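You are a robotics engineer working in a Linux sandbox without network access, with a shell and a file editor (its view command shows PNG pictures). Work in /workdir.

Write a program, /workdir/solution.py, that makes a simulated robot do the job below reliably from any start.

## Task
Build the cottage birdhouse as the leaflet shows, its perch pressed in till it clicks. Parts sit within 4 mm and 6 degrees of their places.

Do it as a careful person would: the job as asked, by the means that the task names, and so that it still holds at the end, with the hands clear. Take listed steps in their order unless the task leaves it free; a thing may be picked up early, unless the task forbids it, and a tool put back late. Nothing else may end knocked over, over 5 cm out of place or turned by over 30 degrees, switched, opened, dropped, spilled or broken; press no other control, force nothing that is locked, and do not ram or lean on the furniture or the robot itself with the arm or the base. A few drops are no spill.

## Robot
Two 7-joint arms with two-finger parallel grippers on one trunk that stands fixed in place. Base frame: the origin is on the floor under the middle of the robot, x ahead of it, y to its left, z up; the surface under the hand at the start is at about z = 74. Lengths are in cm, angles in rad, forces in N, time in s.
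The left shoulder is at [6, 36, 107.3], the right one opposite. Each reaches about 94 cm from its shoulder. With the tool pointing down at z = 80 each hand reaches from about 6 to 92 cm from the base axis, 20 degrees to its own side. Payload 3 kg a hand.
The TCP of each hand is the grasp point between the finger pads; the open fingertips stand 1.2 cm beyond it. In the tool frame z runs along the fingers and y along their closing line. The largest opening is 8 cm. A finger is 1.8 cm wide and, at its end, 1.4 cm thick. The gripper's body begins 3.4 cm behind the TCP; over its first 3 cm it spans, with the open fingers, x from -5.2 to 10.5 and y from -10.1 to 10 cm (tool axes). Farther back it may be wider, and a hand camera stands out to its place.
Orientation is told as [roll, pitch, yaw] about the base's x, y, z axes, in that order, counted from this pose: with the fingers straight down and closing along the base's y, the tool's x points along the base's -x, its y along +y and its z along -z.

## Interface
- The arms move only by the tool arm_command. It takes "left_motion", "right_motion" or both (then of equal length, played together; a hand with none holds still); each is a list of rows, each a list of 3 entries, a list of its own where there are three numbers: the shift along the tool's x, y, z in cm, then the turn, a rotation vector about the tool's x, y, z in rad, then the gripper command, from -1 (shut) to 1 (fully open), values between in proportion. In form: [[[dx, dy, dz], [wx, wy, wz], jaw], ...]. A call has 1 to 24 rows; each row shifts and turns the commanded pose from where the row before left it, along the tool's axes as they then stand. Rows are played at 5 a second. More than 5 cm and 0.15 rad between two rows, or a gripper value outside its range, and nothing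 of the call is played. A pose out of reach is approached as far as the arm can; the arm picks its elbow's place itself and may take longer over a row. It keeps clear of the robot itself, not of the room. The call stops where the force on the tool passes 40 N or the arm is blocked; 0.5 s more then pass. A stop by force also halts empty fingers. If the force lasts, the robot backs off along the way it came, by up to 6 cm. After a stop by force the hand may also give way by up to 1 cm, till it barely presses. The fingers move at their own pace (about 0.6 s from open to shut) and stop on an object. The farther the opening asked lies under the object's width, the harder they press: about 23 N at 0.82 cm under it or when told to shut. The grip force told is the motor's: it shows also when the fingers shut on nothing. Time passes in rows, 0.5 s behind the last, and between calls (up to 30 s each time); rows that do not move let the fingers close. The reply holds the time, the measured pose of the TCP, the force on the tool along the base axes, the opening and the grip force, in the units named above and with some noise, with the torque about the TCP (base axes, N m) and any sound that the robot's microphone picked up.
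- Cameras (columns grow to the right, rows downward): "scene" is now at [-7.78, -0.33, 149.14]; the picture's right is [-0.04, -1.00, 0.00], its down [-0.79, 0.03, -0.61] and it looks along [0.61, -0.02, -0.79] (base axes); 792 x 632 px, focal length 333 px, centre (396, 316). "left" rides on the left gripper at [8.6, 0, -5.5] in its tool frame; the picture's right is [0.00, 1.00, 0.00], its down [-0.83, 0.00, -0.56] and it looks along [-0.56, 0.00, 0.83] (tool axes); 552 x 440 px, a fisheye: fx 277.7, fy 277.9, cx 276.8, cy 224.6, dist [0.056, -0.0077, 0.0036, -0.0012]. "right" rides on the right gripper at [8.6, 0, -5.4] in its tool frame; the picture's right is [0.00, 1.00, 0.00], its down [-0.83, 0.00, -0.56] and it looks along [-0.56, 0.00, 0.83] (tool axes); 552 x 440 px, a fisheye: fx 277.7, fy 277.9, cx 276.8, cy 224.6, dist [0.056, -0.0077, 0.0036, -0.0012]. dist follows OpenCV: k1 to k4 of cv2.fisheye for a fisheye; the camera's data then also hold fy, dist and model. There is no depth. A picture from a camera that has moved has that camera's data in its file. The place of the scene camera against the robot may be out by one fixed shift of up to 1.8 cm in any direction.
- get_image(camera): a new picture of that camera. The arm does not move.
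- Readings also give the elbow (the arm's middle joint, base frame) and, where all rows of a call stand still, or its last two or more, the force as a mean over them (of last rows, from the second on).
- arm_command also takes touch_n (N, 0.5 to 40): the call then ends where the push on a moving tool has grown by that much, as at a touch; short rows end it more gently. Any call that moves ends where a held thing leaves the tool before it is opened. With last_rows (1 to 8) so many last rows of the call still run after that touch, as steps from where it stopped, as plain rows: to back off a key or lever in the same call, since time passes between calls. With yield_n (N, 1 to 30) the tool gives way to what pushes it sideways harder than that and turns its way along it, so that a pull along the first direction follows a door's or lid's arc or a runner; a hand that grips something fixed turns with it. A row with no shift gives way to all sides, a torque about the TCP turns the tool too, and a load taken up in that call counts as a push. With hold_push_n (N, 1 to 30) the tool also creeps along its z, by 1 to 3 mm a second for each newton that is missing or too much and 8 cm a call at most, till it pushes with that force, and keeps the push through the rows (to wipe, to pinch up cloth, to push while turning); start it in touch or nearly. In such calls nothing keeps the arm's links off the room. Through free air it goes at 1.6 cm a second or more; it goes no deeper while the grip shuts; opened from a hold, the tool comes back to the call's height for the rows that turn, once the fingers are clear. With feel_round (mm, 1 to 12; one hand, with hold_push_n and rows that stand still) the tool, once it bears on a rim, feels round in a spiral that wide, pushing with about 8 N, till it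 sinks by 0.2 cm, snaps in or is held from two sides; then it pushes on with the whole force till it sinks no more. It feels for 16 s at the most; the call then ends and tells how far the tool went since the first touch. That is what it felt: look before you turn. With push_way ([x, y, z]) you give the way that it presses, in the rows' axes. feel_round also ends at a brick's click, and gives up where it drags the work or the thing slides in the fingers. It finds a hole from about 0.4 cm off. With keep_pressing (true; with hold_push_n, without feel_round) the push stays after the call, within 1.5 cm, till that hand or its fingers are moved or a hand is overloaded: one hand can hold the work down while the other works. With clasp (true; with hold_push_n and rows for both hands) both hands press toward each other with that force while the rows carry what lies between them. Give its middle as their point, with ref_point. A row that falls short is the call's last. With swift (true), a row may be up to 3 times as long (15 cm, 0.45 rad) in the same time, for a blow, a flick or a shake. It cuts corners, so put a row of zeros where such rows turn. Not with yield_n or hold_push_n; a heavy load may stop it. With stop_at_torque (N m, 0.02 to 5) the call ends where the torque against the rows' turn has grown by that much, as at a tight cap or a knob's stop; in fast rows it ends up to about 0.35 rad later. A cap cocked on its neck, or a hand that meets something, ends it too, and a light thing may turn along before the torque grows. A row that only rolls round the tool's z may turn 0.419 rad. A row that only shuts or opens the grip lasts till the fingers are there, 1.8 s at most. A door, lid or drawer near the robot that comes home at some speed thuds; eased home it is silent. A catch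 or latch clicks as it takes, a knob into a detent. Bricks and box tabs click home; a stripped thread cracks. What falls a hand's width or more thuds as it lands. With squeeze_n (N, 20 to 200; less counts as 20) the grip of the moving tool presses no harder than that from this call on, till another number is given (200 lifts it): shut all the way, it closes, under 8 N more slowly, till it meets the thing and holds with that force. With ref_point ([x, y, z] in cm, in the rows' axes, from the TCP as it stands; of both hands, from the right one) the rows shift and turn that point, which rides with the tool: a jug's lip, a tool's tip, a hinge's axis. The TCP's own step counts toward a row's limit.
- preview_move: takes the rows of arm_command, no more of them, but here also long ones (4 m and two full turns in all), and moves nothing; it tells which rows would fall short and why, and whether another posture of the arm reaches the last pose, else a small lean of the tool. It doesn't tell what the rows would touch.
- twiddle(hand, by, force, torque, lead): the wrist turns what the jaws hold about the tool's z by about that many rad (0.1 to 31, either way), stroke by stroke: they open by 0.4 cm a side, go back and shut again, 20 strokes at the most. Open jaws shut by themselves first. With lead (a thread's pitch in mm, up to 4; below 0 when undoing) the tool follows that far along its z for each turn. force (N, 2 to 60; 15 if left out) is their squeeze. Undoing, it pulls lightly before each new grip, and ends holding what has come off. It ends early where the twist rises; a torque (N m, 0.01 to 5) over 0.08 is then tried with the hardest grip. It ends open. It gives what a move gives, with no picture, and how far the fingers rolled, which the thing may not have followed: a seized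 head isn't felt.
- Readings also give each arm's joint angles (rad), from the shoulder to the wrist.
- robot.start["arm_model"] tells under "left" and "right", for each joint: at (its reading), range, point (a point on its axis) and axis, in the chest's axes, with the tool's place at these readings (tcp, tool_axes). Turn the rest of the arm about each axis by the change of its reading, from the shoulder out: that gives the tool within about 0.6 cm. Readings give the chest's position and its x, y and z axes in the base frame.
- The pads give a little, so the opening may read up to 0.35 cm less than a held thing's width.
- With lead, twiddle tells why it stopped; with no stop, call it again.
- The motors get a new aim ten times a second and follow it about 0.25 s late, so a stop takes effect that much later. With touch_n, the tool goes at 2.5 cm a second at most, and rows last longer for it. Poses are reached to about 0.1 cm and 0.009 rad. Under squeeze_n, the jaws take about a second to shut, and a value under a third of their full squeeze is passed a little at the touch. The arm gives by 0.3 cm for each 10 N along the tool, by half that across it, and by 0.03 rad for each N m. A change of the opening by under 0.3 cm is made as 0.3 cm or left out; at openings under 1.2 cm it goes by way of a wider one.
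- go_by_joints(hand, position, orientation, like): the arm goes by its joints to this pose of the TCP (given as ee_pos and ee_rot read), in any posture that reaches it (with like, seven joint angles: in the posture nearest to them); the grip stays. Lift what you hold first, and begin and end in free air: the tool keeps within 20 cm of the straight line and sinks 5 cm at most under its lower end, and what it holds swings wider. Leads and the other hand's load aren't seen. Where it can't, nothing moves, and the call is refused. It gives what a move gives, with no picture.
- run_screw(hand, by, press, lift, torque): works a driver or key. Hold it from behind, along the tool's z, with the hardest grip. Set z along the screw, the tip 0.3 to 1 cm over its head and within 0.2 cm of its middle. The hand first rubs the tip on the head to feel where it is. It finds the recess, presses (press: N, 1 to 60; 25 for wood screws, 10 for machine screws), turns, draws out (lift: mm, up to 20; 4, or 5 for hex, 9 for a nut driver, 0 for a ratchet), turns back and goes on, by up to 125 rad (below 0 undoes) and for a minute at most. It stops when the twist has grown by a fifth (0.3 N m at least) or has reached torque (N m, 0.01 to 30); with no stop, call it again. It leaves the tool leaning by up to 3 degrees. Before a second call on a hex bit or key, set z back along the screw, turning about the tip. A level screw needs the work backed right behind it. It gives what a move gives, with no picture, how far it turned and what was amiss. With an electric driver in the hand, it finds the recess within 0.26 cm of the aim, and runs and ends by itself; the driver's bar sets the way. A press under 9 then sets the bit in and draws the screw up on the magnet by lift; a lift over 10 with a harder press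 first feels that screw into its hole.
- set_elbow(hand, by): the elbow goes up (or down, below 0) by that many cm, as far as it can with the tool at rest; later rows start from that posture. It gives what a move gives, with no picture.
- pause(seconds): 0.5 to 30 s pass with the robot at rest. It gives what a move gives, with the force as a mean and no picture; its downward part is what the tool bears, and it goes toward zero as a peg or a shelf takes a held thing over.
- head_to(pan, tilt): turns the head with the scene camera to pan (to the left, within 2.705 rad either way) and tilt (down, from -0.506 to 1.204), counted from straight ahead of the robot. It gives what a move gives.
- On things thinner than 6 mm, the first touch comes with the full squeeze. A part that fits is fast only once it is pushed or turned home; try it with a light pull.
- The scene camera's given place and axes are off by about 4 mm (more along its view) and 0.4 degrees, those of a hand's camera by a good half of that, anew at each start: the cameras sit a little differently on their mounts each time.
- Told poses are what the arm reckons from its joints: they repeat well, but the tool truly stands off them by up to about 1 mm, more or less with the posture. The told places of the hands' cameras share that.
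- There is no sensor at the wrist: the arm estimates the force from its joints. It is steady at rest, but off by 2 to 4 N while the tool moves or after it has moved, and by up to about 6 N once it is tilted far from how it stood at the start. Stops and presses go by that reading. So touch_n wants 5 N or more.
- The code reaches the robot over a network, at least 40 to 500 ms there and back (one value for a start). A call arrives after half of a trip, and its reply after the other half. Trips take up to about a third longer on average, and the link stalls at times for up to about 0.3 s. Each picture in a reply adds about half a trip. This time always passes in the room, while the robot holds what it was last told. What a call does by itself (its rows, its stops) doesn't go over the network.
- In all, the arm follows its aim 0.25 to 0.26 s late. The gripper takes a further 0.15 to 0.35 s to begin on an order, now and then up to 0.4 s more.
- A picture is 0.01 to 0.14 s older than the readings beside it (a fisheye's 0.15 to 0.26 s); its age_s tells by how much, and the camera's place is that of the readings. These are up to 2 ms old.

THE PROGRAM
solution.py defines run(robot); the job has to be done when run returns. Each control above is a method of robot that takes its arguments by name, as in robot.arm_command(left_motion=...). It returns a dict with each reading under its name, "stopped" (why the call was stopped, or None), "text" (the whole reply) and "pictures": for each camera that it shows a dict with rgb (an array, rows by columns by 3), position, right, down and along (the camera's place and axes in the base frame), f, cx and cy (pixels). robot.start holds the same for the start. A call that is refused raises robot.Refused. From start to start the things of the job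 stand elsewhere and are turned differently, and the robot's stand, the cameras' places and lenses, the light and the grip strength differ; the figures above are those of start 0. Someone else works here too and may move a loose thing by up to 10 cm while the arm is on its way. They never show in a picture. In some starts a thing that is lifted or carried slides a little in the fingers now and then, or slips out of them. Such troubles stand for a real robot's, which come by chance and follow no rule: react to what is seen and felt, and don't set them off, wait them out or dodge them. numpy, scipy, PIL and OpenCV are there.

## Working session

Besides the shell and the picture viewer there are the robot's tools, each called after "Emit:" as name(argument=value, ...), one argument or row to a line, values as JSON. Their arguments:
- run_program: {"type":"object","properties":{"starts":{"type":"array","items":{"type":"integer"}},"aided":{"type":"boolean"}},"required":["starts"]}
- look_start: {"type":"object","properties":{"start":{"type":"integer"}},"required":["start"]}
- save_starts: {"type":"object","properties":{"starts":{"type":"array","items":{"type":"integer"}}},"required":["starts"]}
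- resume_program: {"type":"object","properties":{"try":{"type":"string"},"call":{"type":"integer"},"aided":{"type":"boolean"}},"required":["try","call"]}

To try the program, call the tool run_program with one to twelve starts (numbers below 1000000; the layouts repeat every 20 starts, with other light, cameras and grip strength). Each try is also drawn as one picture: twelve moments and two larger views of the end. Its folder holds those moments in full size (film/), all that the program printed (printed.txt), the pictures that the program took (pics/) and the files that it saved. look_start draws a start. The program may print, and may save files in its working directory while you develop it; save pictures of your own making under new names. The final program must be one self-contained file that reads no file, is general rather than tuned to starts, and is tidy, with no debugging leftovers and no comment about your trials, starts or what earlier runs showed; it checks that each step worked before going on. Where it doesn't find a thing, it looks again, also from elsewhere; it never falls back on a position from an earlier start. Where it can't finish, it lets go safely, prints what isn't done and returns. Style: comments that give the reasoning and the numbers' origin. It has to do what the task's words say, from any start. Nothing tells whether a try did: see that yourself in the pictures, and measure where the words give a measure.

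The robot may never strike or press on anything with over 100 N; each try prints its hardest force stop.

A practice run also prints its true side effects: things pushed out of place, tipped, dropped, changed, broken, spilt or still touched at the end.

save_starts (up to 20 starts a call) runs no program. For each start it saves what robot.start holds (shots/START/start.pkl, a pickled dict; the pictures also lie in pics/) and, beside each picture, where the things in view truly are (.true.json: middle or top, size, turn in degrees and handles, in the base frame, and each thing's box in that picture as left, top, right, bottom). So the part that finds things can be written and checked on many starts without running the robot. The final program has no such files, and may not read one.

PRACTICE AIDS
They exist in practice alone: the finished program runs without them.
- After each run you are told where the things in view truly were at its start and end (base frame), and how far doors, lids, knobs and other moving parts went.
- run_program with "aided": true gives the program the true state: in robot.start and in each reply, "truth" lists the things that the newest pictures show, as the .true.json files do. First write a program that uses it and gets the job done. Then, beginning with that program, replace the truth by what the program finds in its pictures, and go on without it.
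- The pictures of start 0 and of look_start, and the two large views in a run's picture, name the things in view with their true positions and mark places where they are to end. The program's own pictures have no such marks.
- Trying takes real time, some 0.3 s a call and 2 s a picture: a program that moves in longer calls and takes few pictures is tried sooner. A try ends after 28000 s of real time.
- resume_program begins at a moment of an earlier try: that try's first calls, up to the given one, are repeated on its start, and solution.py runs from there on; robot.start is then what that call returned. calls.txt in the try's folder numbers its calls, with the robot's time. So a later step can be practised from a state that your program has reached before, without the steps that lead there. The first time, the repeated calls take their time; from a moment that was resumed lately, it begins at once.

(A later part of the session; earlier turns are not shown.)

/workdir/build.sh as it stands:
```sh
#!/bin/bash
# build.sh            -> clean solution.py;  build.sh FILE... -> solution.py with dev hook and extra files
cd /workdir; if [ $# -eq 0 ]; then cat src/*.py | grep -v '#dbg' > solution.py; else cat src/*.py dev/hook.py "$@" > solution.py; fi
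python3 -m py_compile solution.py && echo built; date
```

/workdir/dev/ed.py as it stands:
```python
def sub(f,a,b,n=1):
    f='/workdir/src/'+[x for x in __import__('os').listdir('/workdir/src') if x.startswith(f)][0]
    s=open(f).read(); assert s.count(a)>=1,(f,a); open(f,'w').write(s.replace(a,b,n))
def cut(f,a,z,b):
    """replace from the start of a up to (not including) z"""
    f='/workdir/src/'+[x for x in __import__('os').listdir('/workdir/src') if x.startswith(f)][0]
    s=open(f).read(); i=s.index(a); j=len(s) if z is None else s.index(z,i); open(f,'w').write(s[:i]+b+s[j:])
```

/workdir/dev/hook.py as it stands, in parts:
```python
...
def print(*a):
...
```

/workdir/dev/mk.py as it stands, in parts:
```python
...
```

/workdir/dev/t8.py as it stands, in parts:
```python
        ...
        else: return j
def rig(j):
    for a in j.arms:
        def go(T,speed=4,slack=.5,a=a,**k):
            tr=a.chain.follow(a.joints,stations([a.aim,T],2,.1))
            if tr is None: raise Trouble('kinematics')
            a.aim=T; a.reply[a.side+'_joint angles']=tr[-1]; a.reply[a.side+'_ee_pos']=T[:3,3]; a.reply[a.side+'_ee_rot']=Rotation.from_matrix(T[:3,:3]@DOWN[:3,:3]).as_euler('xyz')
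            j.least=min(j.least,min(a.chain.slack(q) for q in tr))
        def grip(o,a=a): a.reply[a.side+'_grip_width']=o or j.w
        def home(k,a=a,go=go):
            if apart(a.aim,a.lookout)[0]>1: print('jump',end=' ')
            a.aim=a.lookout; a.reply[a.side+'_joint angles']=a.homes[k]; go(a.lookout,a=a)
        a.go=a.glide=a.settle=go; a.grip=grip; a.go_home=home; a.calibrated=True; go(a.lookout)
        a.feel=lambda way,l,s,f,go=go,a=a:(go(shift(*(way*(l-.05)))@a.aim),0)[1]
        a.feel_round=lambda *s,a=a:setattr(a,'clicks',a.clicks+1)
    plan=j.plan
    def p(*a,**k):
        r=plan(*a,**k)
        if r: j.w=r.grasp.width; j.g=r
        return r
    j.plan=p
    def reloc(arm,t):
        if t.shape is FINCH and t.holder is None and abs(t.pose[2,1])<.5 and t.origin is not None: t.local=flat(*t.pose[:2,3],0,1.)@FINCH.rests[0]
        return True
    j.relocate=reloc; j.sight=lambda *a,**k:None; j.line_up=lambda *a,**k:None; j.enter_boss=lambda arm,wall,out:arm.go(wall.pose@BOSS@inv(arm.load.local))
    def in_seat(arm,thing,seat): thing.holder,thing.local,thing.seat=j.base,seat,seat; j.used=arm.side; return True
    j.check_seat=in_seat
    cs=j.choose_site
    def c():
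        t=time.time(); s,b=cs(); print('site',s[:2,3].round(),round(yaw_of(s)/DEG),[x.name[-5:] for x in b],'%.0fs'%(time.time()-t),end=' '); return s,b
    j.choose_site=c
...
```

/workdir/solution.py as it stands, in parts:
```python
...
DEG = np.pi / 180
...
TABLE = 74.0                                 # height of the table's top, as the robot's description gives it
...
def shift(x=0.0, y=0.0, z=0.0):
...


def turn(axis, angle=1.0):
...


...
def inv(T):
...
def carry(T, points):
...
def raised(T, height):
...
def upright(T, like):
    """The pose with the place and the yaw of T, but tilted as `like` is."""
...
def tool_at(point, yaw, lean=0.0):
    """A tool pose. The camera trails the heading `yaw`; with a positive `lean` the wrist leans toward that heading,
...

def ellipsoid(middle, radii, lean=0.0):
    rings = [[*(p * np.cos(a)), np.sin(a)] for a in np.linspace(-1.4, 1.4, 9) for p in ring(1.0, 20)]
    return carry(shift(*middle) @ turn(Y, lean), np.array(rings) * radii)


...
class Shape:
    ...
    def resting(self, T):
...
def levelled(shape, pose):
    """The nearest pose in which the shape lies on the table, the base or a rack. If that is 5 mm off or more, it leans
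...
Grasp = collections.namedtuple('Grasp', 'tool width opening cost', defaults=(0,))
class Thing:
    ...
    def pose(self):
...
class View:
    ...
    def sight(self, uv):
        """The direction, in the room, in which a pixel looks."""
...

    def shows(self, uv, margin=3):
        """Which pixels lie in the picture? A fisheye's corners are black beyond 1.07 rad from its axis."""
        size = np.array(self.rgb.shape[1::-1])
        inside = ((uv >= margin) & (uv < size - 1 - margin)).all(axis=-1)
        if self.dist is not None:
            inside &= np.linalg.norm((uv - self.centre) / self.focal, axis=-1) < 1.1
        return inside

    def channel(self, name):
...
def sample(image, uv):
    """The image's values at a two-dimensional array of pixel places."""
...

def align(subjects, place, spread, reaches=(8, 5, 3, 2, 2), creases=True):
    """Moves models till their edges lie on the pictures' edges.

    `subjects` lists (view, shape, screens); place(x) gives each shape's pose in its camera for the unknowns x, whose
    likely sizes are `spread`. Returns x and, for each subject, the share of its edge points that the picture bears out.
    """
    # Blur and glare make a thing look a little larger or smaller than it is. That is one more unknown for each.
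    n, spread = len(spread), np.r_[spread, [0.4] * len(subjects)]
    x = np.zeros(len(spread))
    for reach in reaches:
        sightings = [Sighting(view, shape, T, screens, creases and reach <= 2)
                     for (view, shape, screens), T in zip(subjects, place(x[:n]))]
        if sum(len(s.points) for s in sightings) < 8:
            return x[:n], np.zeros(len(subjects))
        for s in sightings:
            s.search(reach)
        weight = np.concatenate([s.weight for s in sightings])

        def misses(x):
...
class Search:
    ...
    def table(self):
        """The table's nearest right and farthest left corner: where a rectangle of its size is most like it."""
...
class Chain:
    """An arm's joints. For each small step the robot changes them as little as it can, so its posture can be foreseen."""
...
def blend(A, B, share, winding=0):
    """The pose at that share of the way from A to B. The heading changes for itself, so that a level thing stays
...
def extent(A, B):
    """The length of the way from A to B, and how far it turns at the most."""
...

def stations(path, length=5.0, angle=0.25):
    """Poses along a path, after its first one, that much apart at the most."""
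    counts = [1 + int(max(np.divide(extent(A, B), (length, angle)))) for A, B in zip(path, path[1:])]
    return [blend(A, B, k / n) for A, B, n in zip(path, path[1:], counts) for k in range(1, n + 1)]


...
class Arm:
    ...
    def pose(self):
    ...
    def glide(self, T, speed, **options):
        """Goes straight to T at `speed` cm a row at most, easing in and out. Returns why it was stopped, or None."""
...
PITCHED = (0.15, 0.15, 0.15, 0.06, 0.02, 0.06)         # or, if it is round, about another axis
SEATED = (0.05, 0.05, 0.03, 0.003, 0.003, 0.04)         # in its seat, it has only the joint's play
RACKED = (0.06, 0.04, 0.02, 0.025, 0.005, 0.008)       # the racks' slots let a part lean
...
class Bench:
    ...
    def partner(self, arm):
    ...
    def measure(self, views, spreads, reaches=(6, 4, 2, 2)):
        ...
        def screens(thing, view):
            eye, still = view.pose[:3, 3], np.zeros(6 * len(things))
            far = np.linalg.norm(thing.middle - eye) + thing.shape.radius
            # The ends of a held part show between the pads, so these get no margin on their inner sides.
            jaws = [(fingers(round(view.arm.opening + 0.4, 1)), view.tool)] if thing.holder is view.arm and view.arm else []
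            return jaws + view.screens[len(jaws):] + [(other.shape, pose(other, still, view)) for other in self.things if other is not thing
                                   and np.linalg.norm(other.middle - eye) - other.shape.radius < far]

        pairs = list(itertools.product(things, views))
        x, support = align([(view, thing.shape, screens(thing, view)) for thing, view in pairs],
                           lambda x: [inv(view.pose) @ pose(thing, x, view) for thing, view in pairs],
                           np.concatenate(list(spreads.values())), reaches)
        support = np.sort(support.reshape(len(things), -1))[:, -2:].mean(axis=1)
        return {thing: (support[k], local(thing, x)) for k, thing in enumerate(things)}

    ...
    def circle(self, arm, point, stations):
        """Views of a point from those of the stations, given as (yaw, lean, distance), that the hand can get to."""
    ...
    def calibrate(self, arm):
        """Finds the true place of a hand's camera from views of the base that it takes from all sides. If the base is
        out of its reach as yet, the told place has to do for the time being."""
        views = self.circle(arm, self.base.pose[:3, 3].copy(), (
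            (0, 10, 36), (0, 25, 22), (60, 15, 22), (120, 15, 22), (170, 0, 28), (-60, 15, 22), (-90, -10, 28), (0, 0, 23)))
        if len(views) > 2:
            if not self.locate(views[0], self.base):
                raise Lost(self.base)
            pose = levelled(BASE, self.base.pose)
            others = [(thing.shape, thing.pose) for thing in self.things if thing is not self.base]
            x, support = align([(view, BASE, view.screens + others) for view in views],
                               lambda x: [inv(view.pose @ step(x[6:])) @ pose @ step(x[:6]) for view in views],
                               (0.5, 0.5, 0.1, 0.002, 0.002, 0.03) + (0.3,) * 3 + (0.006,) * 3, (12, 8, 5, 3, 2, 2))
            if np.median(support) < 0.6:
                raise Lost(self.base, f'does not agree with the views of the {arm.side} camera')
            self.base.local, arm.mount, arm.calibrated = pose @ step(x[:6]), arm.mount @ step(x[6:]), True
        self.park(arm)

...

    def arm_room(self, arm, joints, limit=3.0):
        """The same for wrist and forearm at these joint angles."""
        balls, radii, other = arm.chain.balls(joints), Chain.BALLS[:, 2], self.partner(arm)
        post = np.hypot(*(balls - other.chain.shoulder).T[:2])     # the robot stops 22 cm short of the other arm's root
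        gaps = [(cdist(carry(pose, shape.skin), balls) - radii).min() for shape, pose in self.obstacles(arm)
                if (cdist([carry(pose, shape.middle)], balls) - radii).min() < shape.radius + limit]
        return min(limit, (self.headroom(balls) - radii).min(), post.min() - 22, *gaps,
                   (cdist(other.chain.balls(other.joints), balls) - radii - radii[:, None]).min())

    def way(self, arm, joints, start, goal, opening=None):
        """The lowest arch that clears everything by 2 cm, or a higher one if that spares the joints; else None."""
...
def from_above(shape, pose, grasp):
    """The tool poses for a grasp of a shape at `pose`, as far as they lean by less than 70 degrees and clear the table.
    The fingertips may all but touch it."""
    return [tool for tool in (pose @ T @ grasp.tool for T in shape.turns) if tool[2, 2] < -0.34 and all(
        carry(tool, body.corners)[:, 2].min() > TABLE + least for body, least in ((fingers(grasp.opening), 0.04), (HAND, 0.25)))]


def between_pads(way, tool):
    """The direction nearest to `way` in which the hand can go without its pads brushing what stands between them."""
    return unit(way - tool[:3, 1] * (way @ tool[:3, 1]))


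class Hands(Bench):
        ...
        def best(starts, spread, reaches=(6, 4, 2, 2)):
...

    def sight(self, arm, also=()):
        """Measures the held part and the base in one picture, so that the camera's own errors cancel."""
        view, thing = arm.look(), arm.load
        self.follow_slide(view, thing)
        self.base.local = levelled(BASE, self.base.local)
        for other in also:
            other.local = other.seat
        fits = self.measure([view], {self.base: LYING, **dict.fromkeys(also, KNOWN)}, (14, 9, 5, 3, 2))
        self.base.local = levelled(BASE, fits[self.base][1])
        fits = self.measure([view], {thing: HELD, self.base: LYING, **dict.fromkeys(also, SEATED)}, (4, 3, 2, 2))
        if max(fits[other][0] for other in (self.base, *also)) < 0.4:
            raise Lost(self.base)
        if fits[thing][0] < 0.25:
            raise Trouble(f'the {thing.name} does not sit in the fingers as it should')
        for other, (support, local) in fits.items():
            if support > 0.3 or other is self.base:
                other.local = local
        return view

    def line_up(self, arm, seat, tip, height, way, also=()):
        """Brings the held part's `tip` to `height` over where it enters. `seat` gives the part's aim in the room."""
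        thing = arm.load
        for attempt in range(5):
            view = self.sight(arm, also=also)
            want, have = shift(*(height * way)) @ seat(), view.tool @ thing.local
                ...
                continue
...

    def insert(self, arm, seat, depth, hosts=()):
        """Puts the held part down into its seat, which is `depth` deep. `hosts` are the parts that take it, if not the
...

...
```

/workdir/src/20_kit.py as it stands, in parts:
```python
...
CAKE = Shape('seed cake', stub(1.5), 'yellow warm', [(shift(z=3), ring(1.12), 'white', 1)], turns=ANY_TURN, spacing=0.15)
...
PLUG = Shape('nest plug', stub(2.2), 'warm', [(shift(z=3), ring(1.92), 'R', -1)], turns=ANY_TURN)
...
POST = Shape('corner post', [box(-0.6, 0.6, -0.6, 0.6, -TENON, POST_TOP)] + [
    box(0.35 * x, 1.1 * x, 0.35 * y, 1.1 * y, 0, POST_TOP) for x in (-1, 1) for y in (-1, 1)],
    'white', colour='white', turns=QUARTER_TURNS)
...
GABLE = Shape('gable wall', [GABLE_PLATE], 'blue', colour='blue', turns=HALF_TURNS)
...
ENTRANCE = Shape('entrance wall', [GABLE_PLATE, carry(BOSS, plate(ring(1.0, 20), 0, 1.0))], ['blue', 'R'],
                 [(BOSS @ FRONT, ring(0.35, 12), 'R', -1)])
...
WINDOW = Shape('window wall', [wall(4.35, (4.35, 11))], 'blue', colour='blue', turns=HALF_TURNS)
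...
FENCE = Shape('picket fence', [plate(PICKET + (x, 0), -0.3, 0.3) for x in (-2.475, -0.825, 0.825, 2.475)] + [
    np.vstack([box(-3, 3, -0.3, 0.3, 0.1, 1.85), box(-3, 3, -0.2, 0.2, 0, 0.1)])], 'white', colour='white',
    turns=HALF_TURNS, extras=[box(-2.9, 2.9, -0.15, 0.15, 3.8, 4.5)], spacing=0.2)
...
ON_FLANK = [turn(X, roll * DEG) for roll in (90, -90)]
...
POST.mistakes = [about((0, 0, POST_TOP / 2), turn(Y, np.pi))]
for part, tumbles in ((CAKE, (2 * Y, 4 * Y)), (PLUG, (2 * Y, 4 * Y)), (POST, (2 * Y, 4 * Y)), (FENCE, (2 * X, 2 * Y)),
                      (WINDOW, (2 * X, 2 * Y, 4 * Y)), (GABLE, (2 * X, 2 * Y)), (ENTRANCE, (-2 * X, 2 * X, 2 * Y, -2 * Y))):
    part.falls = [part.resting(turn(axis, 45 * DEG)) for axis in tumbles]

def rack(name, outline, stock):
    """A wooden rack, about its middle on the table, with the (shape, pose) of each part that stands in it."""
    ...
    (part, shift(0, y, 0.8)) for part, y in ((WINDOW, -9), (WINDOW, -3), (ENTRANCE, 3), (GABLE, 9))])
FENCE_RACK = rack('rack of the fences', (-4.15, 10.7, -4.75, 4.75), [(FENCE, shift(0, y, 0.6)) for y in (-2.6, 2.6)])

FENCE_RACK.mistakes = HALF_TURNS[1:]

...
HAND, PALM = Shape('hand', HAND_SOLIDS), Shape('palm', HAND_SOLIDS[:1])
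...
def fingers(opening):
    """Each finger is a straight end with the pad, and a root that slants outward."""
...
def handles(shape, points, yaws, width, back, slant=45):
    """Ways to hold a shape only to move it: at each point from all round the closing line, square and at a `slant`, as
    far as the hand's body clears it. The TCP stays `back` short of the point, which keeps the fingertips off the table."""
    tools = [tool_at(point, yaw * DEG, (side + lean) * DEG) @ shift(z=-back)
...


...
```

```bash
cd /workdir && awk 'length>122{print NR": "$0}' solution.py; python3 - <<'EOF'
import ast
src=open('/workdir/solution.py').read(); tree=ast.parse(src)
calls=[n for n in ast.walk(tree) if isinstance(n,ast.Call)]
def nm(c): return c.func.id if isinstance(c.func,ast.Name) else c.func.attr if isinstance(c.func,ast.Attribute) else None
for cls in [tree]+[n for n in tree.body if isinstance(n,ast.ClassDef)]:
  for f in cls.body:
    if isinstance(f,ast.FunctionDef) and f.args.defaults:
        name=cls.name if f.name=='__init__' else f.name
        args=[a.arg for a in f.args.args if a.arg!='self']
        for i in range(len(args)-len(f.args.defaults),len(args)):
            cs=[c for c in calls if nm(c)==name]
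            used=[len(c.args)>i or any(isinstance(a,ast.Starred) for a in c.args) or any(k.arg==args[i] for k in c.keywords) for c in cs]
            if not any(used): print('never given:',name,args[i])
            elif all(used) and not any(isinstance(a,ast.Starred) for c in cs for a in c.args): print('always given:',name,args[i])
EOF
for c in table green blue white red yellow seed wood cork rack peat; do echo -n "$c:$(grep -c "'$c'" solution.py) "; done; echo; for c in unblue dark warm grey; do echo -n "$c:$(grep -c "$c" solution.py) "; done
```

```text
431: FINCH.grasps = [Grasp(shift(-0.35, 0, 2.45) @ inv(T) @ tool_at((0, -0.2 * side, 0.7), -90 * side * DEG, 45 * DEG), 4.75, 6.4)
437: FINCH.handles = [Grasp(shift(*point) @ inv(T) @ tool_at((0, 0, height - 0.9), (yaw + half) * DEG, lean), width, width + 1.6,
455:                       (WINDOW, (2 * X, 2 * Y, 4 * Y)), (GABLE, (2 * X, 2 * Y)), (ENTRANCE, (-2 * X, 2 * X, 2 * Y, -2 * Y))):
468: POST_RACK = rack('rack of the posts', (-2.5, 2.5, -11.5, 11.5), [(POST, shift(0, y, 2.1)) for y in (-8.7, -2.9, 2.9, 8.7)])
499:     far as the hand's body clears it. The TCP stays `back` short of the point, which keeps the fingertips off the table."""
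625:                     profile = np.mean([sample(self.view.channel(tone), line[k] + s * beside[k]) for s in (-1, 0, 1)], axis=0)
712:         self.logs = logs - cv2.blur(logs * self.bare[..., None], (61, 61)) / (cv2.blur(self.bare, (61, 61))[..., None] + 0.02)
902:         """Near a stop, or with the wrist stretched straight, the arm follows its aim less well. This is a price for it."""
1232:             jaws = [(fingers(round(view.arm.opening + 0.4, 1)), view.tool)] if thing.holder is view.arm and view.arm else []
1233:             return jaws + view.screens[len(jaws):] + [(other.shape, pose(other, still, view)) for other in self.things if other is not thing
1253:             return {'wood' if colour in ('cork', 'rack') else colour for colour, _ in shape.patches[:2 - bool(shape.stock)]}
1275:         itself. Returns those of them that the picture shows; the thing's edges and colours have to reach `bar` for that."""
1284:             if apart(place, middle)[0] < 2.6:                      # at half a rack's pitch, one part may pass for the next
1374:             (0, 10, 36), (0, 25, 22), (60, 15, 22), (120, 15, 22), (170, 0, 28), (-60, 15, 22), (-90, -10, 28), (0, 0, 23)))
1485:         carry(tool, body.corners)[:, 2].min() > TABLE + least for body, least in ((fingers(grasp.opening), 0.04), (HAND, 0.25)))]
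1536:                 if self.arm_room(arm, q) > 1 and self.way(arm, arm.homes[home], arm.lookout, raised(pick, 7), grasp.opening):
1543:         """Takes hold of a thing. Its `goal` is then the pose, of the targets and their equals, that the grip is meant for."""
1562:         pick = upright(thing.pose, thing.holder.pose @ thing.seat if thing.holder else levelled(thing.shape, thing.pose)) @ grip
1564:         if arm.glide(pick, 0.6, touch_n=8):  # the fingertips may meet the table a little early; on the thing they stop higher
1624:             turned = best([turn(thing.seat[:3, 1], angle) @ T for angle in (0, 0.1, -0.1) for T in starts], PITCHED, (9, 5, 3, 2))
never given: ellipsoid lean
always given: align reaches
never given: align creases
never given: stations length
never given: stations angle
never given: shows margin
never given: arm_room limit
always given: line_up also
always given: insert hosts
table:2 green:2 blue:6 white:8 red:4 yellow:4 seed:2 wood:3 cork:3 rack:3 peat:2 
unblue:2 dark:2 warm:4 grey:2 
```

```bash
cd /workdir && cat > /tmp/e.py <<'EOF'
exec(open('/workdir/dev/ed.py').read())
# unused options
sub('10','''def ellipsoid(middle, radii, lean=0.0):''','''def ellipsoid(middle, radii):''')
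sub('10','''    return carry(shift(*middle) @ turn(Y, lean), np.array(rings) * radii)''','''    return np.array(rings) * radii + middle''')
sub('30','''def align(subjects, place, spread, reaches=(8, 5, 3, 2, 2), creases=True):''','''def align(subjects, place, spread, reaches):''')
sub('30','''    likely sizes are `spread`. Returns x and, for each subject, the share of its edge points that the picture bears out.
''','''    likely sizes are `spread`. In each round the edges are sought within the next of the `reaches`, in pixels; creases
    count only in the finest. Returns x and, for each subject, the share of its edges that the picture bears out.
''')
sub('30','''creases and reach <= 2)''','''reach <= 2)''')
sub('30','''    def shows(self, uv, margin=3):
        """Which pixels lie in the picture? A fisheye's corners are black beyond 1.07 rad from its axis."""
        size = np.array(self.rgb.shape[1::-1])
''','''    def shows(self, uv):
        """Which pixels lie in the picture? A fisheye's corners are black beyond 1.07 rad from its axis."""
        size, margin = np.array(self.rgb.shape[1::-1]), 3
''')
sub('50','''def stations(path, length=5.0, angle=0.25):
    """Poses along a path, after its first one, that much apart at the most."""
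    counts = [1 + int(max(np.divide(extent(A, B), (length, angle)))) for A, B in zip(path, path[1:])]
''','''def stations(path):
    """Poses along a path, after its first one, 5 cm and 0.25 rad apart at the most."""
    counts = [1 + int(max(np.divide(extent(A, B), (5.0, 0.25)))) for A, B in zip(path, path[1:])]
''')
sub('60','''    def arm_room(self, arm, joints, limit=3.0):
        """The same for wrist and forearm at these joint angles."""
        balls, radii, other = arm.chain.balls(joints), Chain.BALLS[:, 2], self.partner(arm)
''','''    def arm_room(self, arm, joints):
        """The same for wrist and forearm at these joint angles."""
        balls, radii, other, limit = arm.chain.balls(joints), Chain.BALLS[:, 2], self.partner(arm), 3.0
''')
sub('70','''    def line_up(self, arm, seat, tip, height, way, also=()):''','''    def line_up(self, arm, seat, tip, height, way, also):''')
sub('70','''    def insert(self, arm, seat, depth, hosts=()):''','''    def insert(self, arm, seat, depth, hosts):''')
sub('70','''    def sight(self, arm, also=()):
        """Measures the held part and the base in one picture, so that the camera's own errors cancel."""''','''    def sight(self, arm, also):
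        """Measures the held part and the base, and `also` some parts on that, in one picture, so that the camera's own
        errors cancel."""''')
sub('70','''self.sight(arm, also=also)''','''self.sight(arm, also)''')
# long lines
sub('20','''FINCH.grasps = [Grasp(shift(-0.35, 0, 2.45) @ inv(T) @ tool_at((0, -0.2 * side, 0.7), -90 * side * DEG, 45 * DEG), 4.75, 6.4)
                for T, side in zip(ON_FLANK, (1, -1))]''','''FINCH.grasps = [Grasp(shift(-0.35, 0, 2.45) @ inv(T) @ tool_at((0, -0.2 * side, 0.7), -90 * side * DEG, 45 * DEG),
                      4.75, 6.4) for T, side in zip(ON_FLANK, (1, -1))]''')
sub('20','''FINCH.handles = [Grasp(shift(*point) @ inv(T) @ tool_at((0, 0, height - 0.9), (yaw + half) * DEG, lean), width, width + 1.6,
                       cost + extra)''','''FINCH.handles = [Grasp(shift(*point) @ inv(T) @ tool_at((0, 0, height - 0.9), (yaw + half) * DEG, lean),
                       width, width + 1.6, cost + extra)''')
sub('20','''for part, tumbles in ((CAKE, (2 * Y, 4 * Y)), (PLUG, (2 * Y, 4 * Y)), (POST, (2 * Y, 4 * Y)), (FENCE, (2 * X, 2 * Y)),
                      (WINDOW, (2 * X, 2 * Y, 4 * Y)), (GABLE, (2 * X, 2 * Y)), (ENTRANCE, (-2 * X, 2 * X, 2 * Y, -2 * Y))):
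    part.falls = [part.resting(turn(axis, 45 * DEG)) for axis in tumbles]''','''# The sides on which each part may lie after a fall, as quarter turns from upright.
for part, tumbles in ((CAKE, (Y, 2 * Y)), (PLUG, (Y, 2 * Y)), (POST, (Y, 2 * Y)), (FENCE, (X, Y)),
                      (WINDOW, (X, Y, 2 * Y)), (GABLE, (X, Y)), (ENTRANCE, (-X, X, Y, -Y))):
    part.falls = [part.resting(turn(axis, 90 * DEG)) for axis in tumbles]''')
sub('20','''POST_RACK = rack('rack of the posts', (-2.5, 2.5, -11.5, 11.5), [(POST, shift(0, y, 2.1)) for y in (-8.7, -2.9, 2.9, 8.7)])''','''POST_RACK = rack('rack of the posts', (-2.5, 2.5, -11.5, 11.5), [
    (POST, shift(0, y, 2.1)) for y in (-8.7, -2.9, 2.9, 8.7)])''')
sub('20','''FENCE_RACK = rack('rack of the fences', (-4.15, 10.7, -4.75, 4.75), [(FENCE, shift(0, y, 0.6)) for y in (-2.6, 2.6)])

FENCE_RACK.mistakes''','''FENCE_RACK = rack('rack of the fences', (-4.15, 10.7, -4.75, 4.75), [(FENCE, shift(0, y, 0.6)) for y in (-2.6, 2.6)])
FENCE_RACK.mistakes''')
sub('20','''    """Ways to hold a shape only to move it: at each point from all round the closing line, square and at a `slant`, as
    far as the hand's body clears it. The TCP stays `back` short of the point, which keeps the fingertips off the table."""''','''    """Ways to hold a shape only to move it: at each point from all round the closing line, square and at a `slant`,
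    as far as the hand's body clears it. The TCP stays `back` short of the point, to keep the fingertips off the table."""''')
sub('30','''                    profile = np.mean([sample(self.view.channel(tone), line[k] + s * beside[k]) for s in (-1, 0, 1)], axis=0)
''','''                    image = self.view.channel(tone)
                    profile = np.mean([sample(image, line[k] + s * beside[k]) for s in (-1, 0, 1)], axis=0)
''')
sub('40','''        self.logs = logs - cv2.blur(logs * self.bare[..., None], (61, 61)) / (cv2.blur(self.bare, (61, 61))[..., None] + 0.02)
''','''        drift = cv2.blur(logs * self.bare[..., None], (61, 61)) / (cv2.blur(self.bare, (61, 61))[..., None] + 0.02)
        self.logs = logs - drift
''')
sub('50','''"""Near a stop, or with the wrist stretched straight, the arm follows its aim less well. This is a price for it."""''','''"""A price for being near a stop or having the wrist stretched straight, where the arm follows less well."""''')
cut('60','''            # The ends of a held part show between''','''        pairs = list(''','''            hand = list(view.screens)
            if view.arm and thing.holder is view.arm:              # its ends show between the pads, so they get no margin
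                hand[0] = fingers(round(view.arm.opening + 0.4, 1)), view.tool
            return hand + [(other.shape, pose(other, still, view)) for other in self.things
                           if other is not thing and np.linalg.norm(other.middle - eye) - other.shape.radius < far]

''')
sub('60','''            return {'wood' if colour in ('cork', 'rack') else colour for colour, _ in shape.patches[:2 - bool(shape.stock)]}
''','''            own = shape.patches[:1] if shape.stock else shape.patches
            return {'wood' if colour in ('cork', 'rack') else colour for colour, _ in own}
''')
sub('60','''        itself. Returns those of them that the picture shows; the thing's edges and colours have to reach `bar` for that."""''','''        itself. Returns those of them that the picture shows; for that, the thing's edges and colours must reach `bar`."""''')
sub('60','''# at half a rack's pitch, one part may pass for the next''','''# at half a rack's pitch, a part passes for the next''')
sub('60','''        views = self.circle(arm, self.base.pose[:3, 3].copy(), (
            (0, 10, 36), (0, 25, 22), (60, 15, 22), (120, 15, 22), (170, 0, 28), (-60, 15, 22), (-90, -10, 28), (0, 0, 23)))''','''        views = self.circle(arm, self.base.pose[:3, 3].copy(), ((0, 10, 36), (0, 25, 22), (60, 15, 22), (120, 15, 22),
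                                                                (170, 0, 28), (-60, 15, 22), (-90, -10, 28), (0, 0, 23)))''')
cut('70','''    return [tool for tool in (pose @ T @ grasp.tool''','''

def between_pads''','''    bodies = (fingers(grasp.opening), 0.04), (HAND, 0.25)
    return [tool for tool in (pose @ T @ grasp.tool for T in shape.turns) if tool[2, 2] < -0.34 and
            all(carry(tool, body.corners)[:, 2].min() > TABLE + least for body, least in bodies)]
''')
sub('70','''                if self.arm_room(arm, q) > 1 and self.way(arm, arm.homes[home], arm.lookout, raised(pick, 7), grasp.opening):''','''                if self.arm_room(arm, q) > 1 and self.way(arm, arm.homes[home], arm.lookout, raised(pick, 7),
                                                          grasp.opening):''')
sub('70','''"""Takes hold of a thing. Its `goal` is then the pose, of the targets and their equals, that the grip is meant for."""''','''"""Takes hold of a thing. Its `goal` is then that one of the targets, or of their equals, which the grip suits."""''')
sub('70','''        pick = upright(thing.pose, thing.holder.pose @ thing.seat if thing.holder else levelled(thing.shape, thing.pose)) @ grip
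''','''        straight = thing.holder.pose @ thing.seat if thing.holder else levelled(thing.shape, thing.pose)
        pick = upright(thing.pose, straight) @ grip
''')
sub('70','''        if arm.glide(pick, 0.6, touch_n=8):  # the fingertips may meet the table a little early; on the thing they stop higher
''','''        # The fingertips may meet the table a little early; on the thing itself they would stop higher.
        if arm.glide(pick, 0.6, touch_n=8):
''')
sub('70','''            turned = best([turn(thing.seat[:3, 1], angle) @ T for angle in (0, 0.1, -0.1) for T in starts], PITCHED, (9, 5, 3, 2))
''','''            turned = best([turn(thing.seat[:3, 1], angle) @ T for angle in (0, 0.1, -0.1) for T in starts],
                          PITCHED, (9, 5, 3, 2))
''')
sub('60','''SEATED = (0.05, 0.05, 0.03, 0.003, 0.003, 0.04)         #''','''SEATED = (0.05, 0.05, 0.03, 0.003, 0.003, 0.04)        #''')
EOF
python3 /tmp/e.py && grep -n "patches" src/20_kit.py | cut -c1-170; grep -n "align(" src/*.py dev/*.py | cut -c1-120; ./build.sh; awk 'length>122{print NR": "$0}' solution.py; sed -n '/^def from_above/,/^def between_pads/p' solution.py
```

```text
32:CAKE.patches = [('yellow', [prism(ring(1.5, 12), 0, 3)]), ('seed', [prism(ring(1.3, 12), 2.9, 3)])]
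35:PLUG.patches = [('cork', [prism(ring(2.2, 12), 0, 3)]), ('peat', [prism(ring(1.8, 12), 2.9, 3)])]
61:ENTRANCE.patches = [('blue', [GABLE_PLATE])]
99:ROOF.patches = [('red', SLABS), ('white', [RIDGE])]
108:FINCH.patches = [('yellow', FINCH_BODY)]
145:    shape.patches = [('rack', [block]), (stock[0][0].patches[0][0], [carry(T, part.corners) for part, T in stock])]
src/30_vision.py:134:def align(subjects, place, spread, reaches):
src/40_find.py:123:        x, support = align(subjects, lambda x: [inv(self.view.pose) @ moved(x) @ T for _, T in parts]
src/60_bench.py:82:            x, support = align([(scene, BASE, scene.screens)], lambda x: [inv(shift(*x) @ scene.pose)
src/60_bench.py:116:        x, support = align([(view, thing.shape, screens(thing, view)) for thing, view in pairs],
src/60_bench.py:264:            x, support = align([(view, BASE, view.screens + others) for view in views],
dev/t1.py:11:  x,sup,S=align([(v,BASE,v.screens) for v in views],pl,[.5,.5,.2,.002,.002,.03,.3,.3,.3,.006,.006,.006])
dev/t1.py:16:    y,su,S2=align([(v,BASE,v.screens)],lambda y:[T@step(y)],[.5,.5,.5,.02,.02,.03],(2,2))
dev/t13.py:22:        x,su=align([(sc,BASE,[])],lambda x:[inv(shift(*x)@sc.pose)@R[BASE]],[1,1,1],(10,8,5,3,2))
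dev/t2.py:5:    x,sup,S=align([(v,BASE,v.screens) for v in vs],pl,[.5,.5,.2,.002,.002,.03,.3,.3,.3,.006,.006,.006])
dev/t2.py:9:        y,su,S2=align([(v,BASE,v.screens)],lambda y:[T@step(y)],[.5,.5,.5,.02,.02,.03],(2,2))
dev/t2.py:25:            y,su,S2=align([(v,BASE,v.screens)],lambda y:[T@step(y)],[.5,.5,.5,.0001,.0001,.03],(3,2,2)); pr
dev/t3.py:7:    x,sup,S=align([(v,BASE,v.screens) for v in vs],pl,[.5,.5,.2,.002,.002,.03,.3,.3,.3,.006,.006,.006])
dev/t6.py:12:        x,su,_=align([(sc,BASE,[])],lambda x:[inv(shift(*x)@sc.pose)@B],[1,1,1],reaches); sc.pose=shift(*x)
dev/t7.py:5:    x,su,_=align([(sc,BASE,[])],lambda x:[inv(shift(*x)@sc.pose)@B],[1,1,1],(10,8,5,3,2)); sc.pose=shift(*x)
dev/tools.py:93:    x,su=align([(v,shape,v.screens+list(screens)) for v in vs],lambda x:[inv(v.pose)@mv(x) for v in vs],
dev/tools.py:132:        x,su=align([(sc,BASE,[])],lambda x:[inv(shift(*x)@sc.pose)@j.base.pose],[1,1,1],(10,8,5,3,2)); 
built
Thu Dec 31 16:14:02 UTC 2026
def from_above(shape, pose, grasp):
    """The tool poses for a grasp of a shape at `pose`, as far as they lean by less than 70 degrees and clear the table.
    The fingertips may all but touch it."""
    bodies = (fingers(grasp.opening), 0.04), (HAND, 0.25)
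    return [tool for tool in (pose @ T @ grasp.tool for T in shape.turns) if tool[2, 2] < -0.34 and
            all(carry(tool, body.corners)[:, 2].min() > TABLE + least for body, least in bodies)]


def between_pads(way, tool):
```

```bash
cd /workdir && python3 dev/mk.py && (timeout 200 python3 dev/t8.py 0 7 15 > /tmp/a.txt 2>&1 & head -30 dev/t14.py; wait; cat /tmp/a.txt | cut -c1-200)
```

```text
built
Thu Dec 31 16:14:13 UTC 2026
# locate on logged views, against the truth
exec(open('/workdir/dev/held.py').read().split("if __name__")[0])
OUT=[]
def dbg(*a): OUT.append(a)
import re
def locs(run,s,pre_only=True):
    pre=False
    for l in open(rundir(run,s)+'/log.txt'):
        if '. plan ' in l: pre=True
        m=re.search(r'locate (\d+) (.*?) ([\d.]+) ([\d.]+) \[',l)
        if m:
            if pre or not pre_only: yield int(m[1]),m[2],float(m[3]),float(m[4])
            pre=False
def test(v,name):
    b=bench_at(v); c=[t for t in b.things if t.name==name]
    th=min(c,key=lambda t:np.linalg.norm(np.cross(t.middle-v.tool[:3,3],Z))); m0=th.middle
    t0=time.time(); seen=b.locate(v,th,.88); dt=time.time()-t0
    L=[t for t in v.log['truth'] or [] if tname(name) in t['name'] and 'rack' not in t['name']]
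    e=lambda m:min([np.linalg.norm((m-t['centre'])[:2]) for t in L] or [99])
    o=[a for a in OUT if a[0]=='locate'][-1]
    return e(m0),e(th.middle),o[3],o[4],th in seen,dt
if __name__=='__main__':
    for a in sys.argv[1:]:
        run,s=map(int,a.split(':')); V=views(run,s)
        for n,name,su,co in locs(run,s):
            r=test(V[n],name)
            if su+.4*co<.9 or r[2]+.4*r[3]<.9 or r[1]>.55: print(s,n,tname(name),'old',su,co,'| e0 %.1f e %.1f su %.2f co %.2f %d %.1fs'%r,flush=True)
Traceback (most recent call last):
  File "/workdir/dev/t8.py", line 64, in <module>
    for k in map(int,sys.argv[1:]): dry(k)
                                    ~~~^^^
  File "/workdir/dev/t8.py", line 54, in dry
    j=j or (offline(k) if k<20 else invented(k)); j.least=9; rig(j); print(k,end=': ')
                                                             ~~~^^^
  File "/workdir/dev/t8.py", line 34, in rig
    a.go=a.glide=a.settle=go; a.grip=grip; a.go_home=home; a.calibrated=True; go(a.lookout)
                                                                              ~~^^^^^^^^^^^
  File "/workdir/dev/t8.py", line 26, in go
    tr=a.chain.follow(a.joints,stations([a.aim,T],2,.1))
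                               ~~~~~~~~^^^^^^^^^^^^^^^^
TypeError: stations() takes 1 positional argument but 3 were given
```

```bash
cd /workdir && python3 - <<'EOF'
s=open('dev/t8.py').read()
s=s.replace("stations([a.aim,T],2,.1)","fine([a.aim,T])").replace("def rig(","def fine(path):\n    n=1+int(max(np.divide(extent(*path),(2,.1)))); return [blend(*path,k/n) for k in range(1,n+1)]\ndef rig(",1)
open('dev/t8.py','w').write(s)
EOF
(timeout 300 python3 dev/t8.py 0 7 15 > /tmp/a.txt 2>&1 & timeout 300 python3 dev/t14.py 34:250 > /tmp/b.txt 2>&1; wait; cat /tmp/a.txt /tmp/b.txt | cut -c1-200); cp -r src /tmp/src_bak10; ./build.sh; grep -c "dbg\|_DBG" solution.py; md5sum solution.py
```

```text
0: site [55. -1.] -90 ['finch'] 7s [window wall 1: right] [picket fence 1: left] 
7: site [55. -1.] -90 ['finch', 'perch'] 6s [finch: left] 
15: site [53. -1.] -90 ['finch', 'perch'] 6s jump [finch: left] 
built
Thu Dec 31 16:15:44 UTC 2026
0
079cd8521ab67bbd07d10d23cac6e13e  solution.py
```

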